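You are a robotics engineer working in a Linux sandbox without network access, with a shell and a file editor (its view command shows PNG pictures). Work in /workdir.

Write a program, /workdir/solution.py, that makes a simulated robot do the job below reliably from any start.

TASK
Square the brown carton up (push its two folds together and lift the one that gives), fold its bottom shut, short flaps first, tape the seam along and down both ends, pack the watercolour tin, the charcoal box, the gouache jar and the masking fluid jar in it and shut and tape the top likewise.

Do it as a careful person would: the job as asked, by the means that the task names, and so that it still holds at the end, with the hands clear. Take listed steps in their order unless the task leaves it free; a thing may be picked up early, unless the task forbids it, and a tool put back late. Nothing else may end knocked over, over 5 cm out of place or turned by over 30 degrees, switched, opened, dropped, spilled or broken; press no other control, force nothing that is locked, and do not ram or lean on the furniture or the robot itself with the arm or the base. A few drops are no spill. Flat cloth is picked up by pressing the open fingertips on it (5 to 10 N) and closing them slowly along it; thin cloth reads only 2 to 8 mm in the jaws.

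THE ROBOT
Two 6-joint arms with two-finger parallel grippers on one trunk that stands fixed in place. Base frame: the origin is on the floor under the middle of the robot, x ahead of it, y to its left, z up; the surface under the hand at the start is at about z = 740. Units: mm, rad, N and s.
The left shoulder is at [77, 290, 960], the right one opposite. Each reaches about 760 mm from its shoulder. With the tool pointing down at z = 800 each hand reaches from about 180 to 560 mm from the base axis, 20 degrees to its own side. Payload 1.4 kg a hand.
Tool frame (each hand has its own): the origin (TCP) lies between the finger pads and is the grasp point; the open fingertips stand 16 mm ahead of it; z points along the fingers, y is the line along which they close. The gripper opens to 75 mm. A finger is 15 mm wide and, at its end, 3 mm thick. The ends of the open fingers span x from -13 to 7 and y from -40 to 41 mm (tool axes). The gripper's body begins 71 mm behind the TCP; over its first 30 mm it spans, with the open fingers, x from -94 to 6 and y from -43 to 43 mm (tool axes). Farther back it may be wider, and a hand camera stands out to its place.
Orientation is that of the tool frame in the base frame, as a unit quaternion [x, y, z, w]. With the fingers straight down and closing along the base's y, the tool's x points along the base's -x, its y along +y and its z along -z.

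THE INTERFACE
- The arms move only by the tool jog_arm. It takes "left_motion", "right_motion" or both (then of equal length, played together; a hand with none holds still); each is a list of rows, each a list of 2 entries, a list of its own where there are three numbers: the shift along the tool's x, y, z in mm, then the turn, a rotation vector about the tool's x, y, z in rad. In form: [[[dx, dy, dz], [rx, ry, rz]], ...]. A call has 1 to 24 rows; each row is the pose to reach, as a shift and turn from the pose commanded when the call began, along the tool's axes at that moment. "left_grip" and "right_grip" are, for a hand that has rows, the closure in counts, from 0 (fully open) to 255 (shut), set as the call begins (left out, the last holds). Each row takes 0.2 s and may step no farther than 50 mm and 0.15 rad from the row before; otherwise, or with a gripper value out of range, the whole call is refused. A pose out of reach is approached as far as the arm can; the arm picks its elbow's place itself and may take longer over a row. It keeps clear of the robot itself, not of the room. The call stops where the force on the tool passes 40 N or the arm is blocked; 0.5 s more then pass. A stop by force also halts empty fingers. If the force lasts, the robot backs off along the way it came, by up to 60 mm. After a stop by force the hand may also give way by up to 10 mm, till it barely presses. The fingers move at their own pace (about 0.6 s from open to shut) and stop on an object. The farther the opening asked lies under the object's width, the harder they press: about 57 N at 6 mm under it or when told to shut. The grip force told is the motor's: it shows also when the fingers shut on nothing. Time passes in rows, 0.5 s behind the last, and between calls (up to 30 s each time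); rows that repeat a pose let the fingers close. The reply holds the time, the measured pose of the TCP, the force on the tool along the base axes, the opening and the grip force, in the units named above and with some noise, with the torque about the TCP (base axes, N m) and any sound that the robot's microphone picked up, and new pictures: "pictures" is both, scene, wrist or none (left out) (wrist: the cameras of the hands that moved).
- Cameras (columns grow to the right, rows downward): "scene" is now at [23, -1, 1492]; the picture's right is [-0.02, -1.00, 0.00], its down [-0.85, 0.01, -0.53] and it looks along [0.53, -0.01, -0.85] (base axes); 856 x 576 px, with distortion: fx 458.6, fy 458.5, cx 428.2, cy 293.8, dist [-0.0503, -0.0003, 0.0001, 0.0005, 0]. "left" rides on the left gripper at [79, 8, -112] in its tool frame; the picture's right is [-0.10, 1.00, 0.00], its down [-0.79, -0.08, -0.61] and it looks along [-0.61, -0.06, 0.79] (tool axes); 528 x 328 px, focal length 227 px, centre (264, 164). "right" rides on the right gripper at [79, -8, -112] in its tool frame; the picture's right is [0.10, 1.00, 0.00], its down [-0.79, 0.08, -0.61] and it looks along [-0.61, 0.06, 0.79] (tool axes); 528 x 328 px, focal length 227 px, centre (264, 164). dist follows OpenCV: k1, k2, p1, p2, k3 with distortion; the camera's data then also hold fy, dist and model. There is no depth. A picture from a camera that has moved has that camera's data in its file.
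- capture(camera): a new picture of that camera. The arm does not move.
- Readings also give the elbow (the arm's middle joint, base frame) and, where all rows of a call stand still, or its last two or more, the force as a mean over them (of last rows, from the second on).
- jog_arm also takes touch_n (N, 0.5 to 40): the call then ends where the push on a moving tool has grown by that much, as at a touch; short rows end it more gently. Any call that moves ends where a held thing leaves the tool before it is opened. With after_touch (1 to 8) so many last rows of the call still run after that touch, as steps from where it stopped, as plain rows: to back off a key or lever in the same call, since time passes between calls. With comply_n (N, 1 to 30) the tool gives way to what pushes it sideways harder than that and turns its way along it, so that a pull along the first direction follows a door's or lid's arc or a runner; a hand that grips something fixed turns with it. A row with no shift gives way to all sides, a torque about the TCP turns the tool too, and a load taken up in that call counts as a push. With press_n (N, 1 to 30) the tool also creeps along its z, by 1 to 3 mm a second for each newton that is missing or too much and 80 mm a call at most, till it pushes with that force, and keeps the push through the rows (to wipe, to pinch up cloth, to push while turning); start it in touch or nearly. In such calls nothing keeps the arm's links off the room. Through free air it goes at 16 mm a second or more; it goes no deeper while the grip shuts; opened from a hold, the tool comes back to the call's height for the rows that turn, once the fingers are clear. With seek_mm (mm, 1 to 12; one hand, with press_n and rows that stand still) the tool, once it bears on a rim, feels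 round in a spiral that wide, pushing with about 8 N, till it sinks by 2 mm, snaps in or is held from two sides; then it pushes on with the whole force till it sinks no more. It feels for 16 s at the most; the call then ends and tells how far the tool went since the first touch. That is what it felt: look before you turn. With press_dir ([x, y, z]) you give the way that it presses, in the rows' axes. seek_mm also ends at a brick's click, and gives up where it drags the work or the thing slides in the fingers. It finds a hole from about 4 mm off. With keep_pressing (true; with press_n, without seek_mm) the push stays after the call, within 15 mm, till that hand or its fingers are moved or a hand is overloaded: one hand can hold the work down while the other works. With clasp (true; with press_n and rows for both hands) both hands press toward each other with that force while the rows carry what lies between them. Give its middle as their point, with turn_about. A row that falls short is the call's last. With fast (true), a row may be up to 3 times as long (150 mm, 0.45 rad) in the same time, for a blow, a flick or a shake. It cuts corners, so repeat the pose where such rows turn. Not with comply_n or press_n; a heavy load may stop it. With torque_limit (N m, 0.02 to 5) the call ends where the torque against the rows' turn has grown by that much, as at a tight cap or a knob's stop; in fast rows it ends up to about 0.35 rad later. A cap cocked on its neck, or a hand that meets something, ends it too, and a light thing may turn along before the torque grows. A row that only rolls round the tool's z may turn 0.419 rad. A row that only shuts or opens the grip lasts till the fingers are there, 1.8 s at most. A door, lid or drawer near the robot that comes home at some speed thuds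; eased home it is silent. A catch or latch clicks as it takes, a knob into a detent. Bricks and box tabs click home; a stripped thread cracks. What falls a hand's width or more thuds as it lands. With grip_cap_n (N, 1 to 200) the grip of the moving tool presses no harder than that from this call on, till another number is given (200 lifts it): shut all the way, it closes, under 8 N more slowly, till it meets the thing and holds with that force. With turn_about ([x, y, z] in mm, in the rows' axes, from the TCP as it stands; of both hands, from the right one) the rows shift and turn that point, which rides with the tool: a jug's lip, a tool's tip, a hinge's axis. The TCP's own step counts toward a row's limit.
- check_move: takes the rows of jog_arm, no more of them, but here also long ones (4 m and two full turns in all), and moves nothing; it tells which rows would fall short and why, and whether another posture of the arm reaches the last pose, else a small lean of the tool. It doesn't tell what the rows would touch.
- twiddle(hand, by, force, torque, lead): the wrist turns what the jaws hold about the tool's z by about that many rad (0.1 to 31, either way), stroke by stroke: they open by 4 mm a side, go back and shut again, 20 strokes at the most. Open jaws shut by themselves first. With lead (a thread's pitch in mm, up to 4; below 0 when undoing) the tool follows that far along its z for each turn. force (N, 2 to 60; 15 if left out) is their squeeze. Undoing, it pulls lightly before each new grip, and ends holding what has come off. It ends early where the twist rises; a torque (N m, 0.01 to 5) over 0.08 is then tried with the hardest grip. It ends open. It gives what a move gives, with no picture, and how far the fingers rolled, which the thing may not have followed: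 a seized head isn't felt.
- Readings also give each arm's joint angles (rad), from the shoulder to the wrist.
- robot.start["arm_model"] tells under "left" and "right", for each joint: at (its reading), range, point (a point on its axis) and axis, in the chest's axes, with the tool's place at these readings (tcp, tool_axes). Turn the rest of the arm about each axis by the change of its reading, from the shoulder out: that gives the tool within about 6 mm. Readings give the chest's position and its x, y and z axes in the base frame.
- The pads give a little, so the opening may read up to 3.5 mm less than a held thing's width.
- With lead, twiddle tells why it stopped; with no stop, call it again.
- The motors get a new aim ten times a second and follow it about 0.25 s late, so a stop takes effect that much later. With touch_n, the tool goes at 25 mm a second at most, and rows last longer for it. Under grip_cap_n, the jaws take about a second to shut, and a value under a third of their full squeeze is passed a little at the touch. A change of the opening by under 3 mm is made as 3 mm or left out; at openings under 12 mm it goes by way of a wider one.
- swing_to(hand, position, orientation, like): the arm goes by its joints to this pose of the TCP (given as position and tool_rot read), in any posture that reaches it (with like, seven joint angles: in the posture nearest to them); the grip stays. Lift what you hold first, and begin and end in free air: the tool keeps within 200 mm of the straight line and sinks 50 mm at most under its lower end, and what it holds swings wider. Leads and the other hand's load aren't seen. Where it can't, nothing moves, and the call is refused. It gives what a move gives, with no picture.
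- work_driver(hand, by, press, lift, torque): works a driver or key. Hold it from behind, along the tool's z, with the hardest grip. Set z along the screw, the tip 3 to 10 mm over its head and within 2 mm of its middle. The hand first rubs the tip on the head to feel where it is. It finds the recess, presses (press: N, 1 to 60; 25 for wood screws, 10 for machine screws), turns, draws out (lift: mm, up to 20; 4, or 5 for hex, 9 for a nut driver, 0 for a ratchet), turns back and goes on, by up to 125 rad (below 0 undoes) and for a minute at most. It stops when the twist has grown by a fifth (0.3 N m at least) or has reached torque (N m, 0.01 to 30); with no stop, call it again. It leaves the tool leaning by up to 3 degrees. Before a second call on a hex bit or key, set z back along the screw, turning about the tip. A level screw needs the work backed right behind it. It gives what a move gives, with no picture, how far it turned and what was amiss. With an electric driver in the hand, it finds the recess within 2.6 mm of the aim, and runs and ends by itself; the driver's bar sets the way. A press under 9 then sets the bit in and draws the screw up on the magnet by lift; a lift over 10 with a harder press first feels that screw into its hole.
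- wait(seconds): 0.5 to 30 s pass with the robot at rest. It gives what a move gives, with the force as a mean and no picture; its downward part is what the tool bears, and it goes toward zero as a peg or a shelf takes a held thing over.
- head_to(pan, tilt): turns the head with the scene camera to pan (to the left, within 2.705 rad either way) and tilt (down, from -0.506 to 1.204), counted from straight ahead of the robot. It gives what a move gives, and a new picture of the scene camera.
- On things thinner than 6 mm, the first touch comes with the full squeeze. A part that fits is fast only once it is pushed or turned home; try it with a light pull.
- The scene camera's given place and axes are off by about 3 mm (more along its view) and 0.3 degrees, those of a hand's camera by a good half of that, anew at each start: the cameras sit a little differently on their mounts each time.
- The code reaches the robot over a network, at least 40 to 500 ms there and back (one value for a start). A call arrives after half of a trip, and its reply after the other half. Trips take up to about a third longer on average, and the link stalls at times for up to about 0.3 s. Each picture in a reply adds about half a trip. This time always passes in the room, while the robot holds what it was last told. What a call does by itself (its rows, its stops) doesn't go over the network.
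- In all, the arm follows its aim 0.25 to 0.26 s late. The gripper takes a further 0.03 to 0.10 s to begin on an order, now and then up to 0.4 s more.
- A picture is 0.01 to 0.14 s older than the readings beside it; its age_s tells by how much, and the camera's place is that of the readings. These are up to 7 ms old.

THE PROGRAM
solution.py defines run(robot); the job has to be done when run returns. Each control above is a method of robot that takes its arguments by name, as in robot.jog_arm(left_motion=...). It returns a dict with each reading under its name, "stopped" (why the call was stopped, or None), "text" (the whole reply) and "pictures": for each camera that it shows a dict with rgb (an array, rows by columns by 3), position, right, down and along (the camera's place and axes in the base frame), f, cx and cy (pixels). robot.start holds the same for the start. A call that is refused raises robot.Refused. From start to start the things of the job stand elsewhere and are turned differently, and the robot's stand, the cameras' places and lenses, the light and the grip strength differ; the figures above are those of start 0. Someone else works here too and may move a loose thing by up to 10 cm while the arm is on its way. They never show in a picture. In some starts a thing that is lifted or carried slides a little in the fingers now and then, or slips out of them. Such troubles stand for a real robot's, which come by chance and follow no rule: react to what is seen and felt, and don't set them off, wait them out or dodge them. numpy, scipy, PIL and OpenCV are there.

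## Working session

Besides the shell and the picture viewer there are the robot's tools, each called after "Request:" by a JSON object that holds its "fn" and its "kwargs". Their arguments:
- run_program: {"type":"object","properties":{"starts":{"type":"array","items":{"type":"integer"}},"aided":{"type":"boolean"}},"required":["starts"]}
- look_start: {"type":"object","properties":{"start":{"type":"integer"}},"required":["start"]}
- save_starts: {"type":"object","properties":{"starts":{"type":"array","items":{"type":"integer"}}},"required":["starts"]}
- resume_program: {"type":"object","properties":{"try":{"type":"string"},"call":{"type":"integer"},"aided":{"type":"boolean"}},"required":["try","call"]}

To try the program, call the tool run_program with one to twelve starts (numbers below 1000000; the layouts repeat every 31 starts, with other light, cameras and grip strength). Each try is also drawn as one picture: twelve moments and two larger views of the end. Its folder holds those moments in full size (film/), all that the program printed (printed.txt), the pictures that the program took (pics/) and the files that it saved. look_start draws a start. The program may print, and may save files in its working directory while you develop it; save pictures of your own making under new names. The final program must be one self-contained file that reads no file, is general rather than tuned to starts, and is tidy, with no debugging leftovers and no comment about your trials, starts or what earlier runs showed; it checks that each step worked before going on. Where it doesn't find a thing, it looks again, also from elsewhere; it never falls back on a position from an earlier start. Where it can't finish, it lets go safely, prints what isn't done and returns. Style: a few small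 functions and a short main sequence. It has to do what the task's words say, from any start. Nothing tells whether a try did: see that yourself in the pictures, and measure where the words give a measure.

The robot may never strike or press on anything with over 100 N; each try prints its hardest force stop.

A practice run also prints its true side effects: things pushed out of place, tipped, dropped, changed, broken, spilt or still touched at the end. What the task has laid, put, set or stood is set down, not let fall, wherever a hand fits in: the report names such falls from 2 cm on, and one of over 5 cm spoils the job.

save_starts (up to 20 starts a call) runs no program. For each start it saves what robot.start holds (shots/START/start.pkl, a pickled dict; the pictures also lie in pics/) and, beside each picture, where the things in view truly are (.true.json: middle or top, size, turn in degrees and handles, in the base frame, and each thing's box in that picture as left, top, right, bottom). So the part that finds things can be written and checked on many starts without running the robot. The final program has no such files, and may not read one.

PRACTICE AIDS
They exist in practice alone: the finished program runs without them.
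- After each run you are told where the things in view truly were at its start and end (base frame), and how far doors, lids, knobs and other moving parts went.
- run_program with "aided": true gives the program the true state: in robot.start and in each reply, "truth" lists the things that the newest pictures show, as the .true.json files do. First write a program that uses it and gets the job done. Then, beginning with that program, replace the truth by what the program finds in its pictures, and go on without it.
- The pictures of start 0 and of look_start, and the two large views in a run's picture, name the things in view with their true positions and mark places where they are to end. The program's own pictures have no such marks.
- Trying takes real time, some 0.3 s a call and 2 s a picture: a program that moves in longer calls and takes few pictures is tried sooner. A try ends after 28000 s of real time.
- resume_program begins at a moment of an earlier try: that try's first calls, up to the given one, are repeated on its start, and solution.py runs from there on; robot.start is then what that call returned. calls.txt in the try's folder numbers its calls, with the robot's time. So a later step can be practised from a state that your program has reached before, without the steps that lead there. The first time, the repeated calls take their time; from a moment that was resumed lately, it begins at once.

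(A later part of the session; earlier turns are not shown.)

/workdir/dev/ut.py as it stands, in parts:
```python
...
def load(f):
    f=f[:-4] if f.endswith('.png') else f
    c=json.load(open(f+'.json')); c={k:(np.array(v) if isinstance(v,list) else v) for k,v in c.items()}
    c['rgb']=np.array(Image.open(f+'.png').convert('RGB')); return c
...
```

Request:
{"fn": "resume_program", "kwargs": {"try": "013_start1", "call": 56, "aided": true}}

```text
start 1: the program ran to its end; ended at 111 s after 10 calls; force stops 0; side effects: kit carton left is still touched; kit tin is still touched; picture: runs/014_start1/film.png
truly, at the start (base frame, mm): brown carton middle [402.0, -53.0, 742.0], turned -97.0 degrees; watercolour tin middle [436.0, 133.0, 751.0], turned 90.0 degrees; brown carton inside top [358.0, -48.0, 813.0], turned -97.0 degrees; charcoal box middle [624.0, 222.0, 753.0], turned 26.0 degrees; gouache jar middle [421.0, 218.0, 761.0], turned 131.0 degrees; masking fluid jar middle [577.0, 105.0, 761.0], turned -72.0 degrees; brown carton back bottom flap middle [300.0, -182.0, 751.0], turned to 0.0 degrees (shut 90.0, open 0.0); brown carton front bottom flap middle [317.0, -43.0, 742.0], turned to 0.0 degrees (shut 90.0, open 0.0); brown carton left bottom flap middle [324.0, -14.0, 748.0], turned to 0.0 degrees (shut 90.0, open 0.0); brown carton back wall middle [386.0, -192.0, 751.0], turned to 178.0 degrees (shut 90.0, open 0.0); brown carton left wall middle [406.0, -23.0, 748.0], turned to 2.0 degrees (shut 90.0, open 0.0); brown carton left top flap middle [488.0, -33.0, 748.0], turned to 0.0 degrees (shut 90.0, open 0.0); brown carton back top flap middle [472.0, -202.0, 751.0], turned to 0.0 degrees (shut 90.0, open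 0.0); brown carton front top flap middle [488.0, -63.0, 742.0], turned to 0.0 degrees (shut 90.0, open 0.0)
truly, at the end (base frame, mm): brown carton middle [403.0, -48.0, 744.0], turned -97.0 degrees; watercolour tin middle [437.0, 133.0, 751.0], turned 91.0 degrees; brown carton inside top [358.0, -43.0, 816.0], turned -97.0 degrees; charcoal box middle [624.0, 222.0, 753.0], turned 26.0 degrees; gouache jar middle [421.0, 218.0, 761.0], turned 131.0 degrees; masking fluid jar middle [577.0, 105.0, 761.0], turned -72.0 degrees; brown carton left wall middle [410.0, 10.0, 804.0], turned to 53.1 degrees (shut 90.0, open 0.0); brown carton back wall middle [392.0, -133.0, 858.0], turned to 126.9 degrees (shut 90.0, open 0.0); brown carton right wall middle [384.0, -191.0, 798.0], turned to 53.1 degrees (shut 90.0, open 0.0); brown carton left top flap middle [492.0, 0.0, 804.0], turned to 0.0 degrees (shut 90.0, open 0.0); brown carton left bottom flap middle [329.0, 21.0, 804.0], turned to 0.0 degrees (shut 90.0, open 0.0); brown carton back bottom flap middle [306.0, -122.0, 858.0], turned to 0.0 degrees (shut 90.0, open 0.0); brown carton right bottom flap middle [303.0, -180.0, 797.0], turned to -0.0 degrees (shut 90.0, open 0.0); brown carton back top flap middle [478.0, -144.0, 858.0], turned to 0.0 degrees (shut 90.0, open 0.0); brown carton right top flap middle [466.0, -201.0, 797.0], turned to -0.0 degrees (shut 90.0, open 0.0); brown carton front top flap middle [489.0, -59.0, 744.0], turned to 0.0 degrees (shut 90.0, open 0.0)
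truly, parts that move: brown carton back bottom flap turns from 90 (shut) to 0 (open) degrees: 0 at the start, 0 to 0 on the way, 0 at the end; brown carton front bottom flap turns from 90 (shut) to 0 (open) degrees: 0 at the start, 0 to 0 on the way, 0 at the end; brown carton left bottom flap turns from 90 (shut) to 0 (open) degrees: 0 at the start, 0 to 0 on the way, 0 at the end; brown carton back wall turns from 90 (shut) to 0 (open) degrees: 178 at the start, 68.6 to 178 on the way, 126.9 at the end; brown carton left wall turns from 90 (shut) to 0 (open) degrees: 2 at the start, 2 to 111.5 on the way, 53.1 at the end; brown carton left top flap turns from 90 (shut) to 0 (open) degrees: 0 at the start, 0 to 0 on the way, 0 at the end; brown carton back top flap turns from 90 (shut) to 0 (open) degrees: 0 at the start, 0 to 0 on the way, 0 at the end; brown carton front top flap turns from 90 (shut) to 0 (open) degrees: 0 at the start, 0 to 0 on the way, 0 at the end
14 #57 | l p 417,52,761 off -1,-1,-1 deg -1,0,0 F -2,16,-1 w 0.0 | r p 371,-287,789 off 2,-1,0 deg 0,0,0 F -1,-14,0 w 0.0
    b_f:0 btf:0 bw:166 f_f:0 ftf:0 l_f:0 ltf:0 lw:13 r_f:0 [358.0, -40.0, 813.0] -97.0
25 #58 | l p 416,58,761 off -2,5,-1 deg 1,1,0 F -2,8,0 w 0.0 | r p 375,-283,814 off 4,-6,-1 deg -1,-1,0 F -1,-8,0 w 0.0
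    b_f:0 btf:0 bw:168 f_f:0 ftf:0 l_f:0 ltf:0 lw:11 r_f:0 [358.0, -31.0, 822.0] -96.0
40 #59 | l p 418,68,760 off 0,14,-2 deg 3,0,0 F 4,4,0 w 0.0 | r p 379,-267,847 off 5,-10,2 deg -2,-2,0 F 0,-9,1 w 0.0
    b_f:0 btf:0 bw:170 f_f:0 ftf:0 l_f:0 ltf:0 lw:9 r_f:0 [361.0, -13.0, 832.0] -96.0
60 #60 | l p 420,82,758 off 1,26,-3 deg 6,0,1 F 2,7,4 w 0.0 | r p 382,-241,877 off 3,-20,1 deg -3,-1,-1 F -2,-10,1 w 0.0
    b_f:0 btf:0 bw:163 f_f:0 ftf:0 l_f:0 ltf:0 lw:17 r_f:0 rtf:0 [363.0, 4.0, 836.0] -96.0
80 #61 | l p 420,70,755 off 2,12,-5 deg 3,0,1 F 1,4,2 w 0.0 | r p 388,-182,891 off 3,-5,0 deg -1,-1,0 F 1,-2,0 w 0.0
    b_f:0 btf:0 bw:104 ftf:0 l_f:0 ltf:0 lw:75 r_f:0 rtf:0 rw:75 [359.0, -32.0, 813.0] -97.0
95 #62 | l p 421,71,754 off 2,11,-4 deg 3,0,1 F 1,5,4 w 0.0 | r p 393,-142,894 off 3,0,5 deg 1,0,0 F -3,-1,3 w 0.0
    b_f:0 btf:0 bw:87 ftf:0 l_f:0 ltf:0 lw:92 r_f:0 rtf:0 rw:92 [359.0, -33.0, 814.0] -97.0
110 #63 | l p 421,66,754 off 1,5,-2 deg 2,0,0 F 1,2,2 w 0.0 | r p 397,-106,886 off 2,3,7 deg 2,0,0 F -2,-1,2 w 0.0
    b_f:0 btf:0 bw:68 ftf:0 l_f:0 ltf:0 lw:111 r_f:0 rtf:0 rw:111 [360.0, -41.0, 815.0] -97.0
    b_f:0 btf:0 bw:126 f_f:0 ftf:0 l_f:0 ltf:0 lw:53 r_f:0 rtf:0 [359.0, -43.0, 815.0] -97.0
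    b_f:0 btf:0 bw:126 f_f:0 ftf:0 l_f:0 ltf:0 lw:53 r_f:0 rtf:0 [358.0, -43.0, 816.0] -97.0
```

```bash
cd /workdir; ls runs | tail -1
```

```text
014_start1
```

```bash
cd /workdir; ls; ls dev runs
```

```text
dev
pics
runs
shots
solution.py
start0
dev:
b.sh
cal.py
cal2.py
dry.py
e1.py
e2.py
e3.py
e4.py
e5.py
e6.py
k0.py
lib0.py
lib1.py
sheet.py
t1.py
t2.py
tab.py
ut.py

runs:
002_start1
004_start13
005_start13
006_start19
007_start19
008_start19
009_start19
010_start1
011_start1
012_start1
013_start1
014_start1
```

```bash
cd /workdir/dev; cat lib0.py; cat lib1.py; cat b.sh; cat e6.py
```

```text
import numpy as np
import cv2
from scipy.spatial.transform import Rotation

TABLE = 740.0
UP = np.array([0.0, 0.0, 1.0])
LIMITS = np.array([[-2.583, 3.019], [-1.535, 2.059], [0.035, 3.054], [-1.535, 1.535], [0.035, 3.106], [-2.059, 2.059]])


def unit(v):
    v = np.asarray(v, float)
    return v / np.linalg.norm(v)


def rot(axis, angle):
    return Rotation.from_rotvec(unit(axis) * angle).as_matrix()


def rotvec(R):
    return Rotation.from_matrix(R).as_rotvec()


def pose(p=(0, 0, 0), R=None):
    T = np.eye(4)
    T[:3, 3] = p
    if R is not None:
        T[:3, :3] = R
    return T


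def axes(z, x=None, y=None):
    """Rotation with the given z axis and its x (or y) axis as near as can be to the given one."""
    z = unit(z)
    x = np.cross(y, z) if x is None else np.asarray(x, float)
    x = unit(x - z * (x @ z))
    return np.column_stack([x, np.cross(z, x), z])


def at(T, p):
    return np.asarray(p, float) @ T[:3, :3].T + T[:3, 3]


def inv(T):
    return pose(-T[:3, :3].T @ T[:3, 3], T[:3, :3].T)


def blend(A, B, s):
    R = A[:3, :3] @ Rotation.from_rotvec(s * rotvec(A[:3, :3].T @ B[:3, :3])).as_matrix()
    return pose(A[:3, 3] + s * (B[:3, 3] - A[:3, 3]), R)


def Rx(a):
    c, s = np.cos(a), np.sin(a)
    return np.array([[1, 0, 0], [0, c, -s], [0, s, c]])


def Ry(a):
    c, s = np.cos(a), np.sin(a)
    return np.array([[c, 0, s], [0, 1, 0], [-s, 0, c]])


def Rz(a):
    c, s = np.cos(a), np.sin(a)
    return np.array([[c, -s, 0], [s, c, 0], [0, 0, 1]])


TOOL0 = np.array([[0.0, 0, 1], [0, 1, 0], [-1, 0, 0]])


def chain(side, q):
    """Shoulder, elbow, wrist pitch and wrist yaw points, and the tool's pose. side: +1 left, -1 right."""
    R = Rz(-side * q[0])
    p0 = np.array([60, 300 * side, 960.0]) + R @ [20, 0, 0]
    p1 = p0 + R @ Ry(q[1]) @ [0, 0, 264]
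    p2 = p1 + R @ Ry(q[1] + q[2] - np.pi / 2) @ [245, 0, 60]
    R = R @ Ry(q[1] + q[2] - np.pi / 2 + q[3])
    p3 = p2 + R @ [74, 0, 0]
    R = R @ Rz(side * (q[4] - np.pi / 2)) @ Rx(-side * q[5]) @ TOOL0
    return np.array([p0, p1, p2, p3]), pose(p3 + R @ [44, 0, 166.3], R)


def fk(side, q):
    return chain(side, q)[1]


def ik(side, T):
    """Joint angles for a tool pose (limits not applied), or None if it is too far."""
    w = at(T, [-44, 0, -166.3]) - [60, 300 * side, 960]
    yaw = np.arctan2(w[1], w[0])
    M = Rz(-yaw) @ T[:3, :3] @ TOOL0.T
    side_turn = np.arcsin(np.clip(M[1, 0], -1, 1))
    pitch = np.arctan2(-M[2, 0], M[0, 0])
    N = (Ry(pitch) @ Rz(side_turn)).T @ M
    roll = np.arctan2(N[2, 1], N[1, 1])
    r, h = np.hypot(w[0], w[1]) - 20 - 74 * np.cos(pitch), w[2] + 74 * np.sin(pitch)
    fore = np.hypot(245, 60)
    c = (r * r + h * h - 264 ** 2 - fore ** 2) / (2 * 264 * fore)
    if abs(c) > 1:
        return None
    bend = np.arccos(c)
    q1 = np.arctan2(r, h) - np.arctan2(fore * np.sin(bend), 264 + fore * c)
    q2 = bend + np.arctan2(60, 245)
    return np.array([-side * yaw, q1, q2, pitch - q1 - q2 + np.pi / 2, np.pi / 2 + side * side_turn, -side * roll])


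def slack(side, T):
    """How far (rad) the pose keeps from the nearest joint limit; below 0 it is out of reach."""
    q = ik(side, T)
    if q is None:
        return -1.0
    return min((q - LIMITS[:, 0]).min(), (LIMITS[:, 1] - q).min(), q[2] - 0.3)

import pickle, os
np.set_printoptions(precision=1, suppress=True, linewidth=200)
SIDE = {'left': 1, 'right': -1}
CAM = {'left': pose([79, 7.6, -111.8], np.array([[-.098, .995, 0], [-.787, -.078, -.612], [-.609, -.06, .791]]).T),
       'right': pose([79, -7.6, -111.8], np.array([[.098, .995, 0], [-.787, .078, -.612], [-.609, .06, .791]]).T)}
DOWN = axes([0, 0, -1], [-1, 0, 0])
STIFF = np.array([80, 80, 80, 10, 10, 10.0])
RUB = np.array([5, 20, 14, 11, 9, 10]) * 1e-3
CAL1 = {'left': ([17, -5, 15, 15, 26, 2], [13, 1, 0]), 'right': ([11, 18, -16, 14, 29, 46], [4, -1, 0])}


def jacobian(side, q):
    T = fk(side, q)
    cols = []
    for d in np.eye(6) * 1e-5:
        U = fk(side, q + d)
        cols.append(np.r_[(U[:3, 3] - T[:3, 3]) / 1000, rotvec(U[:3, :3] @ T[:3, :3].T)] / 1e-5)
    return np.array(cols).T


class Arm:
    def __init__(s, h):
        s.h, s.side = h, SIDE[h]
        s.off, s.shift = np.array(CAL1[h][0]) * 1e-3, np.array(CAL1[h][1], float)
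        s.sense, s.bias, s.load = np.zeros(6), np.zeros(6), None

    def true(s, q):
        return pose(s.shift) @ fk(s.side, q + s.off)

    def solve(s, T):
        U = pose(-s.shift) @ T
        if slack(s.side, U) < 0:
            raise RuntimeError(f'{s.h} out of reach {T[:3,3]} {ik(s.side,U)}')
        return ik(s.side, U) - s.off

    def sag(s, q):
        W = np.zeros(6)
        R = fk(s.side, q)[:3, :3]
        for l in (s.load, getattr(s, 'push', None)):
            if l is not None:
                W += np.r_[l[0], np.cross(R @ l[1] / 1000, l[0])]
        return jacobian(s.side, q).T @ W / STIFF if W.any() else 0

    def aim(s, T):
        q = s.solve(T)
        s.sense = np.clip(s.sense + (q - s.want) / 0.003, -1, 1)
        s.bias = s.bias * np.exp(-np.abs(q - s.want) / 0.15)
        s.want, s.goal = q, T
        return fk(s.side, np.clip(q + s.bias + RUB * s.sense + s.sag(q), LIMITS[:, 0] + .004, LIMITS[:, 1] - .004))


class Rig:
    def __init__(s, robot):
        s.robot = robot
        s.r = robot.start
        s.log = []
        s.arm = {h: Arm(h) for h in SIDE}
        s.n = 0
        s.things, s.mem, s.states = {}, {}, {}
        s.note(s.r)
        for h in SIDE:
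            s.sync(h)

    def note(s, r):
        s.things.update(s.truth(r))

    def q(s, h):
        return np.delete(s.r[h + '_joint angles'], 2)

    def read(s, h):
        return pose(s.r[h + '_position'], Rotation.from_quat(s.r[h + '_tool_rot']).as_matrix())

    def pose(s, h):
        return s.arm[h].true(s.q(h))

    def goal(s, h):
        return s.arm[h].goal

    def sync(s, h):
        a = s.arm[h]
        a.cmd, a.want, a.goal, a.sense, a.bias = s.read(h), s.q(h), s.pose(h), np.zeros(6), np.zeros(6)

    def call(s, name, **kw):
        r = getattr(s.robot, name)(**kw)
        s.r = {**s.r, **r} if name == 'capture' else r
        s.n += 1
        s.note(r)
        s.log.append((name, kw, {k: v for k, v in s.r.items() if k != 'pictures'}, {h: s.arm[h].cmd.copy() for h in SIDE}))
        s.states[s.n] = pickle.dumps(dict(n=s.n, things=s.things, mem=s.mem, arms={h: dict(vars(a)) for h, a in s.arm.items()}))
        return s.r

    def save(s):
        pickle.dump(s.log, open('log.pkl', 'wb'))
        pickle.dump(s.states, open('states.pkl', 'wb'))

    def restore(s, st):
        s.n, s.things, s.mem = st['n'], st['things'], st['mem']
        for h in SIDE:
            vars(s.arm[h]).update(st['arms'][h])

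    def swing(s, h, T):
        a = s.arm[h]
        a.cmd = T = a.aim(T)
        return s.call('swing_to', hand=h, position=T[:3, 3].tolist(), orientation=Rotation.from_matrix(T[:3, :3]).as_quat().tolist())

    def send(s, rows, **kw):
        """rows: commanded poses for each hand."""
        for h in rows:
            rows[h] = [s.arm[h].cmd] + rows[h]
        out = {h: [] for h in rows}
        for i in range(len(rows[h]) - 1):
            k = max(max(np.linalg.norm(w[i + 1][:3, 3] - w[i][:3, 3]) / 49, np.linalg.norm(rotvec(w[i][:3, :3].T @ w[i + 1][:3, :3])) / 0.148) for w in rows.values())
            k = max(1, int(np.ceil(k)))
            for h, w in rows.items():
                out[h] += [blend(w[i], w[i + 1], j / k) for j in range(1, k + 1)]
        total = len(out[h])
        pics = kw.pop('pictures', None)
        for a in range(0, total, 24):
            args = dict(kw)
            if pics and a + 24 >= total:
                args['pictures'] = pics
            for h in rows:
                rel = [inv(s.arm[h].cmd) @ T for T in out[h][a:a + 24]]
                args[h + '_motion'] = [[T[:3, 3].tolist(), rotvec(T[:3, :3]).tolist()] for T in rel]
                s.arm[h].cmd = out[h][a:a + 24][-1]
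            s.call('jog_arm', **args)
            for k in s.r:
                if 'out of reach' in k or 'short' in k:
                    raise RuntimeError(f'SHORT {s.n} {k} {s.r[k]}')
            if s.r['stopped']:
                print('STOPPED', s.n, s.r['stopped'])
                for h in rows:
                    s.sync(h)
                s.states[s.n] = pickle.dumps(dict(n=s.n, things=s.things, mem=s.mem, arms={h: dict(vars(a)) for h, a in s.arm.items()}))
                break
        return s.r

    def move(s, left=None, right=None, step=25, turn=0.09, hold=1, settle=0, **kw):
        way = {h: [s.goal(h)] + (list(p) if isinstance(p, list) else [p]) for h, p in (('left', left), ('right', right)) if p is not None}
        n = max(len(w) for w in way.values())
        for w in way.values():
            w += [w[-1]] * (n - len(w))
        rows = {h: [] for h in way}
        for i in range(n - 1):
            k = max(max(np.linalg.norm(w[i + 1][:3, 3] - w[i][:3, 3]) / step, np.linalg.norm(rotvec(w[i][:3, :3].T @ w[i + 1][:3, :3])) / turn) for w in way.values())
            k = max(1, int(np.ceil(k - 1e-6)))
            for h, w in way.items():
                rows[h] += [s.arm[h].aim(blend(w[i], w[i + 1], j / k)) for j in range(1, k + 1)]
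        for h in way:
            rows[h] += [rows[h][-1]] * hold
        pics = kw.pop('pictures', None) if settle or kw.get('pictures') is None else None
        s.send(rows, **kw)
        for i in range(settle):
            s.settle(way, **({'pictures': pics} if pics and i == settle - 1 else {}))
        return s.r

    def settle(s, hands, **kw):
        rows = {}
        for h in hands:
            a = s.arm[h]
            e = a.want - s.q(h)
            big = np.abs(e) > np.array([2, 2, 2, 4, 4, 6]) * 1e-3
            a.sense = np.where(big, np.sign(e), a.sense)
            a.bias = a.bias + e * big
            rows[h] = [a.aim(a.goal)] * 2
        s.send(rows, **kw)

    def grip(s, h, width, **kw):
        return s.move(**{h: s.goal(h), h + '_grip': int(round(255 * (1 - width / 75)))}, hold=3, **kw)

    def show(s, tag='', hands=SIDE):
        o = f'{tag} #{s.n}'
        for h in hands:
            T, G = s.pose(h), s.goal(h)
            I = lambda v: ','.join('%d' % round(x) for x in v)
            o += f" | {h[0]} p {I(T[:3,3])} off {I(T[:3,3]-G[:3,3])} deg {I(np.degrees(rotvec(T[:3,:3]@G[:3,:3].T)))} F {I(s.r[h+'_contact_force'])} w {s.r[h+'_width']}"
        print(o)

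    def truth(s, r=None):
        return {t['name'].replace('brown carton ', ''): t for t in (r or s.r).get('truth', [])}

    def angles(s):
        print('   ', ' '.join(''.join(w[0] if w != 'bottom' else '_' for w in k.split())+':%d'%t['now'] for k, t in sorted(s.truth().items()) if 'now' in t), s.truth().get('inside',{}).get('top'), s.truth().get('inside',{}).get('yaw'))


def tip(p, R):
    return pose(p - 16 * R[:, 2], R)


def D(x):
    return np.radians(x)


def run(robot):
    g = Rig(robot)
    if STATE:
        import base64
        g.restore(pickle.loads(base64.b64decode(STATE)))
    try:
        main(g)
    except RuntimeError as e:
        print('ERR', e)
    finally:
        g.save()
#!/bin/bash
# b.sh exp.py [runnumber call]
cd /workdir; cat dev/lib0.py dev/lib1.py "$1" > solution.py
if [ -n "$2" ]; then python3 -c "
import pickle,base64,glob
d=glob.glob('runs/$2_*')[0]; print(d)
open('solution.py','a').write('STATE = %r\n'%base64.b64encode(pickle.load(open(d+'/states.pkl','rb'))[$3]).decode())"; else echo "STATE = None" >> solution.py; fi
python3 -c "import ast;ast.parse(open('solution.py').read())"

def main(g):
    t = g.things['inside']
    yaw=np.radians(t['yaw']); a=-np.array([np.cos(yaw),np.sin(yaw),0]); b=np.array([-np.sin(yaw),np.cos(yaw),0])
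    O=np.array([*t['top'][:2],740.])+45*b
    def tilt(al,be): return axes(a*np.tan(np.radians(al))+b*np.tan(np.radians(be))-UP,y=a)
    RR=g.goal('right')[:3,:3]; pl=at(g.goal('left'),[0,0,16])
    def push(F): 
        for h in SIDE: g.arm[h].push=(-SIDE[h]*F*a,np.array([0,0,14.]))
    B=O-100*a+3*UP
    def arc(an,r=141,o=0):
        c,s=np.cos(D(an)),np.sin(D(an)); return B+r*(-c*a+s*UP)+o*(-s*a-c*UP)
    for an,F,r,o,tl in ((14,15,141,0,16),(25,6,141,0,16),(40,3,141,0,20),(60,2,141,1,28),(80,1,138,3,35),(95,1,135,4,45),(110,1,130,4,55)):
        push(F)
        g.move(left=tip(pl,tilt(-tl,0)),right=tip(arc(an,r,o),RR),step=10,pictures='scene'); g.show(an); g.angles()
    push(0)
    g.move(right=tip(arc(70,150,20),RR),step=20,hold=3,pictures='scene'); g.angles()
    g.call('wait',seconds=5); g.call('capture',camera='scene'); g.angles()
```

```bash
cd /workdir/dev; cat e5.py; cat ut.py; cat sheet.py; cat ../runs/014_start1/printed.txt; ls ../runs/014_start1 ../runs/014_start1/film ../runs/014_start1/pics; cat ../runs/013_start1/calls.txt | tail -15
```

```text
def main(g):
    for name,(tl,tr,zl,zr) in dict(V1=(16,16,3,4),V2=(35,0,3,4),V3=(55,55,3,8),V4=(16,40,3,9)).items():
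        t = g.things['inside']
        yaw=np.radians(t['yaw']); a=-np.array([np.cos(yaw),np.sin(yaw),0]); b=np.array([-np.sin(yaw),np.cos(yaw),0])
        O=np.array([*t['top'][:2],740.])+45*b
        def tilt(al,be): return axes(a*np.tan(np.radians(al))+b*np.tan(np.radians(be))-UP,y=a)
        RL,RR=tilt(-tl,0),tilt(tr,0)
        g.move(left=tip(O+110*a+80*UP,RL),right=tip(O-252*a+80*UP,RR),left_grip=255,right_grip=255)
        g.move(left=tip(O+110*a+zl*UP,RL),right=tip(O-252*a+zr*UP,RR),step=15,settle=1)
        g.move(left=tip(O+102*a+zl*UP,RL),right=tip(O-242*a+zr*UP,RR),step=5); g.show(name)
        for F in (5,10,15,20,25,30):
            g.arm['left'].push=(-F*a,np.array([0,0,14.])); g.arm['right'].push=(F*a,np.array([0,0,14.]))
            g.move(left=g.goal('left'),right=g.goal('right'),**({'pictures':'scene'} if F%10==0 else {}))
            if F%10==0:
                g.show(F); g.angles()
                if g.things['left wall']['now']>4: return
        g.move(right=pose(10*UP)@g.goal('right'),pictures='scene',step=5); g.show('lift'); g.angles()
        if g.things['left wall']['now']>4: return
        for F in (20,10,0):
            g.arm['left'].push=(-F*a,np.array([0,0,14.])); g.arm['right'].push=(F*a,np.array([0,0,14.]))
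            g.move(left=g.goal('left'),right=g.goal('right'),hold=0)
        g.move(left=[tip(O+112*a+zl*UP,RL),tip(O+112*a+80*UP,RL)],right=[tip(O-262*a+zr*UP,RR),tip(O-262*a+80*UP,RR)],pictures='scene')
import sys,json,pickle,glob,os; sys.path.insert(0,'/workdir/dev')
from lib0 import *
from PIL import Image,ImageDraw
np.set_printoptions(precision=2,suppress=True,linewidth=200)
def load(f):
    f=f[:-4] if f.endswith('.png') else f
    c=json.load(open(f+'.json')); c={k:(np.array(v) if isinstance(v,list) else v) for k,v in c.items()}
    c['rgb']=np.array(Image.open(f+'.png').convert('RGB')); return c
def project(c,P):
    d=np.asarray(P,float)-c['position']; z=d@c['along']; x=d@c['right']/z; y=d@c['down']/z
    if 'dist' in c:
        k1,k2,p1,p2,k3=c['dist']; r=x*x+y*y; g=1+r*(k1+r*(k2+r*k3))
        x,y=x*g+2*p1*x*y+p2*(r+2*x*x),y*g+p1*(r+2*y*y)+2*p2*x*y
    return np.stack([c['cx']+c['f']*x,c['cy']+c.get('fy',c['f'])*y],-1)
def ortho(c,T,xr,yr,res):
    xs=np.arange(xr[0],xr[1],res);ys=np.arange(yr[1],yr[0],-res)
    X,Y=np.meshgrid(xs,ys);uv=project(c,at(T,np.stack([X,Y,0*X],-1))).astype(np.float32)
    return cv2.remap(c['rgb'],uv[...,0]-.5,uv[...,1]-.5,cv2.INTER_CUBIC)
def grid(im,xr,yr,res,st=20):
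    im=Image.fromarray(im);d=ImageDraw.Draw(im,'RGBA')
    for x in range(int(np.ceil(xr[0]/st))*st,xr[1],st):
        d.line(((x-xr[0])/res,0,(x-xr[0])/res,9999),fill=(0,255,255,70)); d.text(((x-xr[0])/res+1,0),str(x),fill='yellow')
    for y in range(int(np.ceil(yr[0]/st))*st,yr[1],st):
        d.line((0,(yr[1]-y)/res,9999,(yr[1]-y)/res),fill=(0,255,255,70)); d.text((0,(yr[1]-y)/res),str(y),fill='yellow')
    return np.array(im)
SIDE={'left':1,'right':-1}
def read(r,h): return pose(r[h+'_position'],Rotation.from_quat(r[h+'_tool_rot']).as_matrix())
def jac(s,q):
    T=fk(s,q);J=[]
    for i in range(6):
        d=np.zeros(6);d[i]=1e-5;U=fk(s,q+d);J.append(np.r_[(U[:3,3]-T[:3,3])/1000,rotvec(U[:3,:3]@T[:3,:3].T)]/1e-5)
    return np.array(J).T
def last(): return sorted(glob.glob('/workdir/runs/*start*'))[-1]
import sys,glob,os
from PIL import Image,ImageDraw
# usage: sheet.py out cols scale crop(l,t,r,b or -) files...
out,cols,sc,crop=sys.argv[1],int(sys.argv[2]),float(sys.argv[3]),sys.argv[4]
ims=[]
for f in sys.argv[5:]:
    im=Image.open(f).convert('RGB')
    if crop!='-' and not ('scene' not in f and 'film' not in f and im.size[0]==528 and crop.startswith('s')): im=im.crop(tuple(map(int,crop.lstrip('s').split(','))))
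    im=im.resize((int(im.size[0]*sc),int(im.size[1]*sc)),Image.LANCZOS)
    d=ImageDraw.Draw(im); d.rectangle((0,0,90,12),fill='black'); d.text((1,0),os.path.basename(f)[:-4],fill='yellow'); ims.append(im)
w=max(i.size[0] for i in ims);h=max(i.size[1] for i in ims)
W=Image.new('RGB',(w*min(cols,len(ims)),h*((len(ims)+cols-1)//cols)))
for i,im in enumerate(ims): W.paste(im,(i%cols*w,i//cols*h))
W.save(out)
14 #57 | l p 417,52,761 off -1,-1,-1 deg -1,0,0 F -2,16,-1 w 0.0 | r p 371,-287,789 off 2,-1,0 deg 0,0,0 F -1,-14,0 w 0.0
    b_f:0 btf:0 bw:166 f_f:0 ftf:0 l_f:0 ltf:0 lw:13 r_f:0 [358.0, -40.0, 813.0] -97.0
25 #58 | l p 416,58,761 off -2,5,-1 deg 1,1,0 F -2,8,0 w 0.0 | r p 375,-283,814 off 4,-6,-1 deg -1,-1,0 F -1,-8,0 w 0.0
    b_f:0 btf:0 bw:168 f_f:0 ftf:0 l_f:0 ltf:0 lw:11 r_f:0 [358.0, -31.0, 822.0] -96.0
40 #59 | l p 418,68,760 off 0,14,-2 deg 3,0,0 F 4,4,0 w 0.0 | r p 379,-267,847 off 5,-10,2 deg -2,-2,0 F 0,-9,1 w 0.0
    b_f:0 btf:0 bw:170 f_f:0 ftf:0 l_f:0 ltf:0 lw:9 r_f:0 [361.0, -13.0, 832.0] -96.0
60 #60 | l p 420,82,758 off 1,26,-3 deg 6,0,1 F 2,7,4 w 0.0 | r p 382,-241,877 off 3,-20,1 deg -3,-1,-1 F -2,-10,1 w 0.0
    b_f:0 btf:0 bw:163 f_f:0 ftf:0 l_f:0 ltf:0 lw:17 r_f:0 rtf:0 [363.0, 4.0, 836.0] -96.0
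80 #61 | l p 420,70,755 off 2,12,-5 deg 3,0,1 F 1,4,2 w 0.0 | r p 388,-182,891 off 3,-5,0 deg -1,-1,0 F 1,-2,0 w 0.0
    b_f:0 btf:0 bw:104 ftf:0 l_f:0 ltf:0 lw:75 r_f:0 rtf:0 rw:75 [359.0, -32.0, 813.0] -97.0
95 #62 | l p 421,71,754 off 2,11,-4 deg 3,0,1 F 1,5,4 w 0.0 | r p 393,-142,894 off 3,0,5 deg 1,0,0 F -3,-1,3 w 0.0
    b_f:0 btf:0 bw:87 ftf:0 l_f:0 ltf:0 lw:92 r_f:0 rtf:0 rw:92 [359.0, -33.0, 814.0] -97.0
110 #63 | l p 421,66,754 off 1,5,-2 deg 2,0,0 F 1,2,2 w 0.0 | r p 397,-106,886 off 2,3,7 deg 2,0,0 F -2,-1,2 w 0.0
    b_f:0 btf:0 bw:68 ftf:0 l_f:0 ltf:0 lw:111 r_f:0 rtf:0 rw:111 [360.0, -41.0, 815.0] -97.0
    b_f:0 btf:0 bw:126 f_f:0 ftf:0 l_f:0 ltf:0 lw:53 r_f:0 rtf:0 [359.0, -43.0, 815.0] -97.0
    b_f:0 btf:0 bw:126 f_f:0 ftf:0 l_f:0 ltf:0 lw:53 r_f:0 rtf:0 [358.0, -43.0, 816.0] -97.0
../runs/014_start1:
calls.txt
film
film.png
log.pkl
pics
printed.txt
solution.py
states.pkl

../runs/014_start1/film:
00_0s.png
01_11s.png
02_28s.png
03_38s.png
04_56s.png
05_66s.png
06_84s.png
07_89s.png
08_95s.png
09_99s.png
10_110s.png
11_111s.png

../runs/014_start1/pics:
072_scene.json
072_scene.png
073_scene.json
073_scene.png
074_scene.json
074_scene.png
075_scene.json
075_scene.png
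076_scene.json
076_scene.png
077_scene.json
077_scene.png
078_scene.json
078_scene.png
079_scene.json
079_scene.png
080_scene.json
080_scene.png
083_scene.json
083_scene.png
42 65.2 s jog_arm
43 66.5 s jog_arm
44 67.5 s jog_arm
45 69.6 s jog_arm
46 72.4 s jog_arm
47 74.6 s jog_arm
48 75.8 s jog_arm
49 77.4 s jog_arm
50 78.6 s jog_arm
51 79.9 s jog_arm
52 81.3 s jog_arm
53 82.5 s jog_arm
54 83.9 s jog_arm
55 85.2 s jog_arm
56 86.8 s jog_arm
```

View /workdir/start0/pics/000_scene.png

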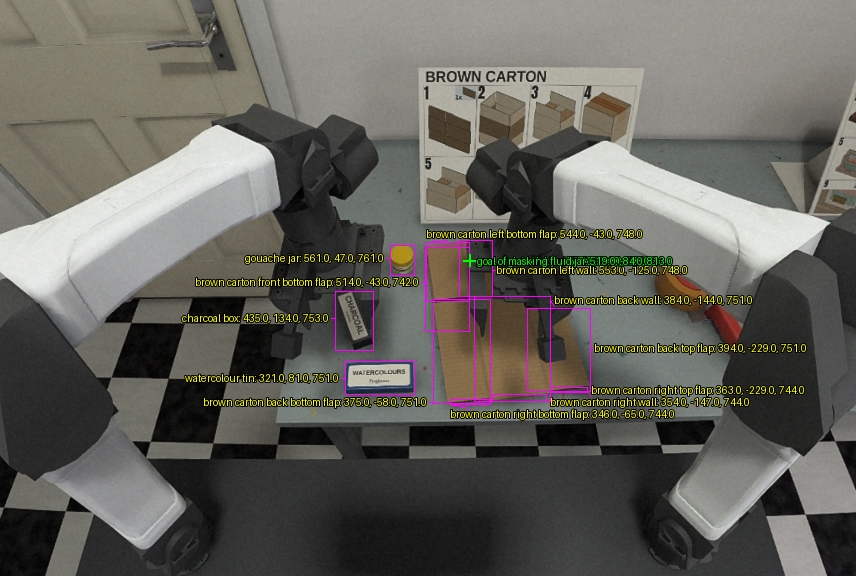

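```bash
cd /workdir/dev; rm -f *.png; python3 sheet.py a.png 3 1.0 250,130,700,450 ../runs/014_start1/pics/07{2,4,6,7,8,9}_scene.png; python3 -c "
import pickle
l=pickle.load(open('../runs/014_start1/log.pkl','rb'))
for t in l[-1][2]['truth']: print(t)
"
```

```text
{'name': 'brown carton', 'centre': [403.0, -48.0, 744.0], 'size': [200.0, 101.0, 4.0], 'yaw': -97.0, 'tilt': 1, 'foot_top_z': [740.0, 748.0]}
{'name': 'watercolour tin', 'centre': [437.0, 133.0, 751.0], 'size': [50.0, 115.0, 22.0], 'yaw': 91.0, 'tilt': 0, 'foot_top_z': [740.0, 762.0]}
{'name': 'brown carton inside', 'top': [358.0, -43.0, 816.0], 'size': [188.0, 128.0], 'yaw': -97.0}
{'name': 'charcoal box', 'centre': [624.0, 222.0, 753.0], 'size': [36.0, 110.0, 26.0], 'yaw': 26.0, 'tilt': 0, 'foot_top_z': [740.0, 766.0]}
{'name': 'gouache jar', 'centre': [421.0, 218.0, 761.0], 'size': [45.0, 45.0, 42.0], 'yaw': 131.0, 'tilt': 0, 'foot_top_z': [740.0, 782.0]}
{'name': 'masking fluid jar', 'centre': [577.0, 105.0, 761.0], 'size': [41.0, 41.0, 42.0], 'yaw': -72.0, 'tilt': 0, 'foot_top_z': [740.0, 782.0]}
{'name': 'brown carton left wall', 'centre': [410.0, 10.0, 804.0], 'moves': 'turns', 'axis': [-0.99, 0.13, 0.0], 'pivot': [405.0, -34.0, 858.0], 'now': 53.1, 'shut_open': [90.0, 0.0]}
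{'name': 'brown carton back wall', 'centre': [392.0, -133.0, 858.0], 'moves': 'turns', 'axis': [-0.99, 0.13, 0.0], 'pivot': [379.0, -232.0, 854.0], 'now': 126.9, 'shut_open': [90.0, 0.0]}
{'name': 'brown carton left top flap', 'centre': [492.0, 0.0, 804.0], 'handles': [[519.0, -4.0, 804.0]], 'moves': 'turns', 'axis': [0.08, 0.61, -0.79], 'pivot': [457.0, 4.0, 804.0], 'now': 0.0, 'shut_open': [90.0, 0.0]}
{'name': 'brown carton left bottom flap', 'centre': [329.0, 21.0, 804.0], 'handles': [[300.0, 11.0, 822.0]], 'moves': 'turns', 'axis': [-0.08, -0.61, 0.79], 'pivot': [364.0, 16.0, 804.0], 'now': 0.0, 'shut_open': [90.0, 0.0]}
{'name': 'brown carton back bottom flap', 'centre': [306.0, -122.0, 858.0], 'handles': [[275.0, -151.0, 857.0]], 'moves': 'turns', 'axis': [-0.13, -0.99, -0.02], 'pivot': [342.0, -127.0, 858.0], 'now': 0.0, 'shut_open': [90.0, 0.0]}
{'name': 'brown carton right bottom flap', 'centre': [303.0, -180.0, 798.0], 'handles': [[277.0, -163.0, 780.0]], 'moves': 'turns', 'axis': [0.08, 0.61, -0.79], 'pivot': [338.0, -185.0, 798.0], 'now': -0.0, 'shut_open': [90.0, 0.0]}
{'name': 'brown carton back top flap', 'centre': [478.0, -144.0, 858.0], 'handles': [[505.0, -148.0, 858.0]], 'moves': 'turns', 'axis': [0.13, 0.99, 0.02], 'pivot': [442.0, -140.0, 858.0], 'now': 0.0, 'shut_open': [90.0, 0.0]}
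{'name': 'brown carton right top flap', 'centre': [466.0, -201.0, 797.0], 'handles': [[493.0, -205.0, 797.0]], 'moves': 'turns', 'axis': [-0.08, -0.61, 0.79], 'pivot': [431.0, -197.0, 798.0], 'now': -0.0, 'shut_open': [90.0, 0.0]}
{'name': 'brown carton front top flap', 'centre': [489.0, -59.0, 744.0], 'handles': [[516.0, -62.0, 744.0]], 'moves': 'turns', 'axis': [-0.13, -0.99, -0.02], 'pivot': [453.0, -54.0, 744.0], 'now': 0.0, 'shut_open': [90.0, 0.0]}
{'name': 'brown carton front bottom flap', 'centre': [317.0, -37.0, 744.0], 'handles': [[294.0, -1.0, 744.0]], 'moves': 'turns', 'axis': [0.13, 0.99, 0.02], 'pivot': [353.0, -41.0, 744.0], 'now': 0.0, 'shut_open': [90.0, 0.0]}
```

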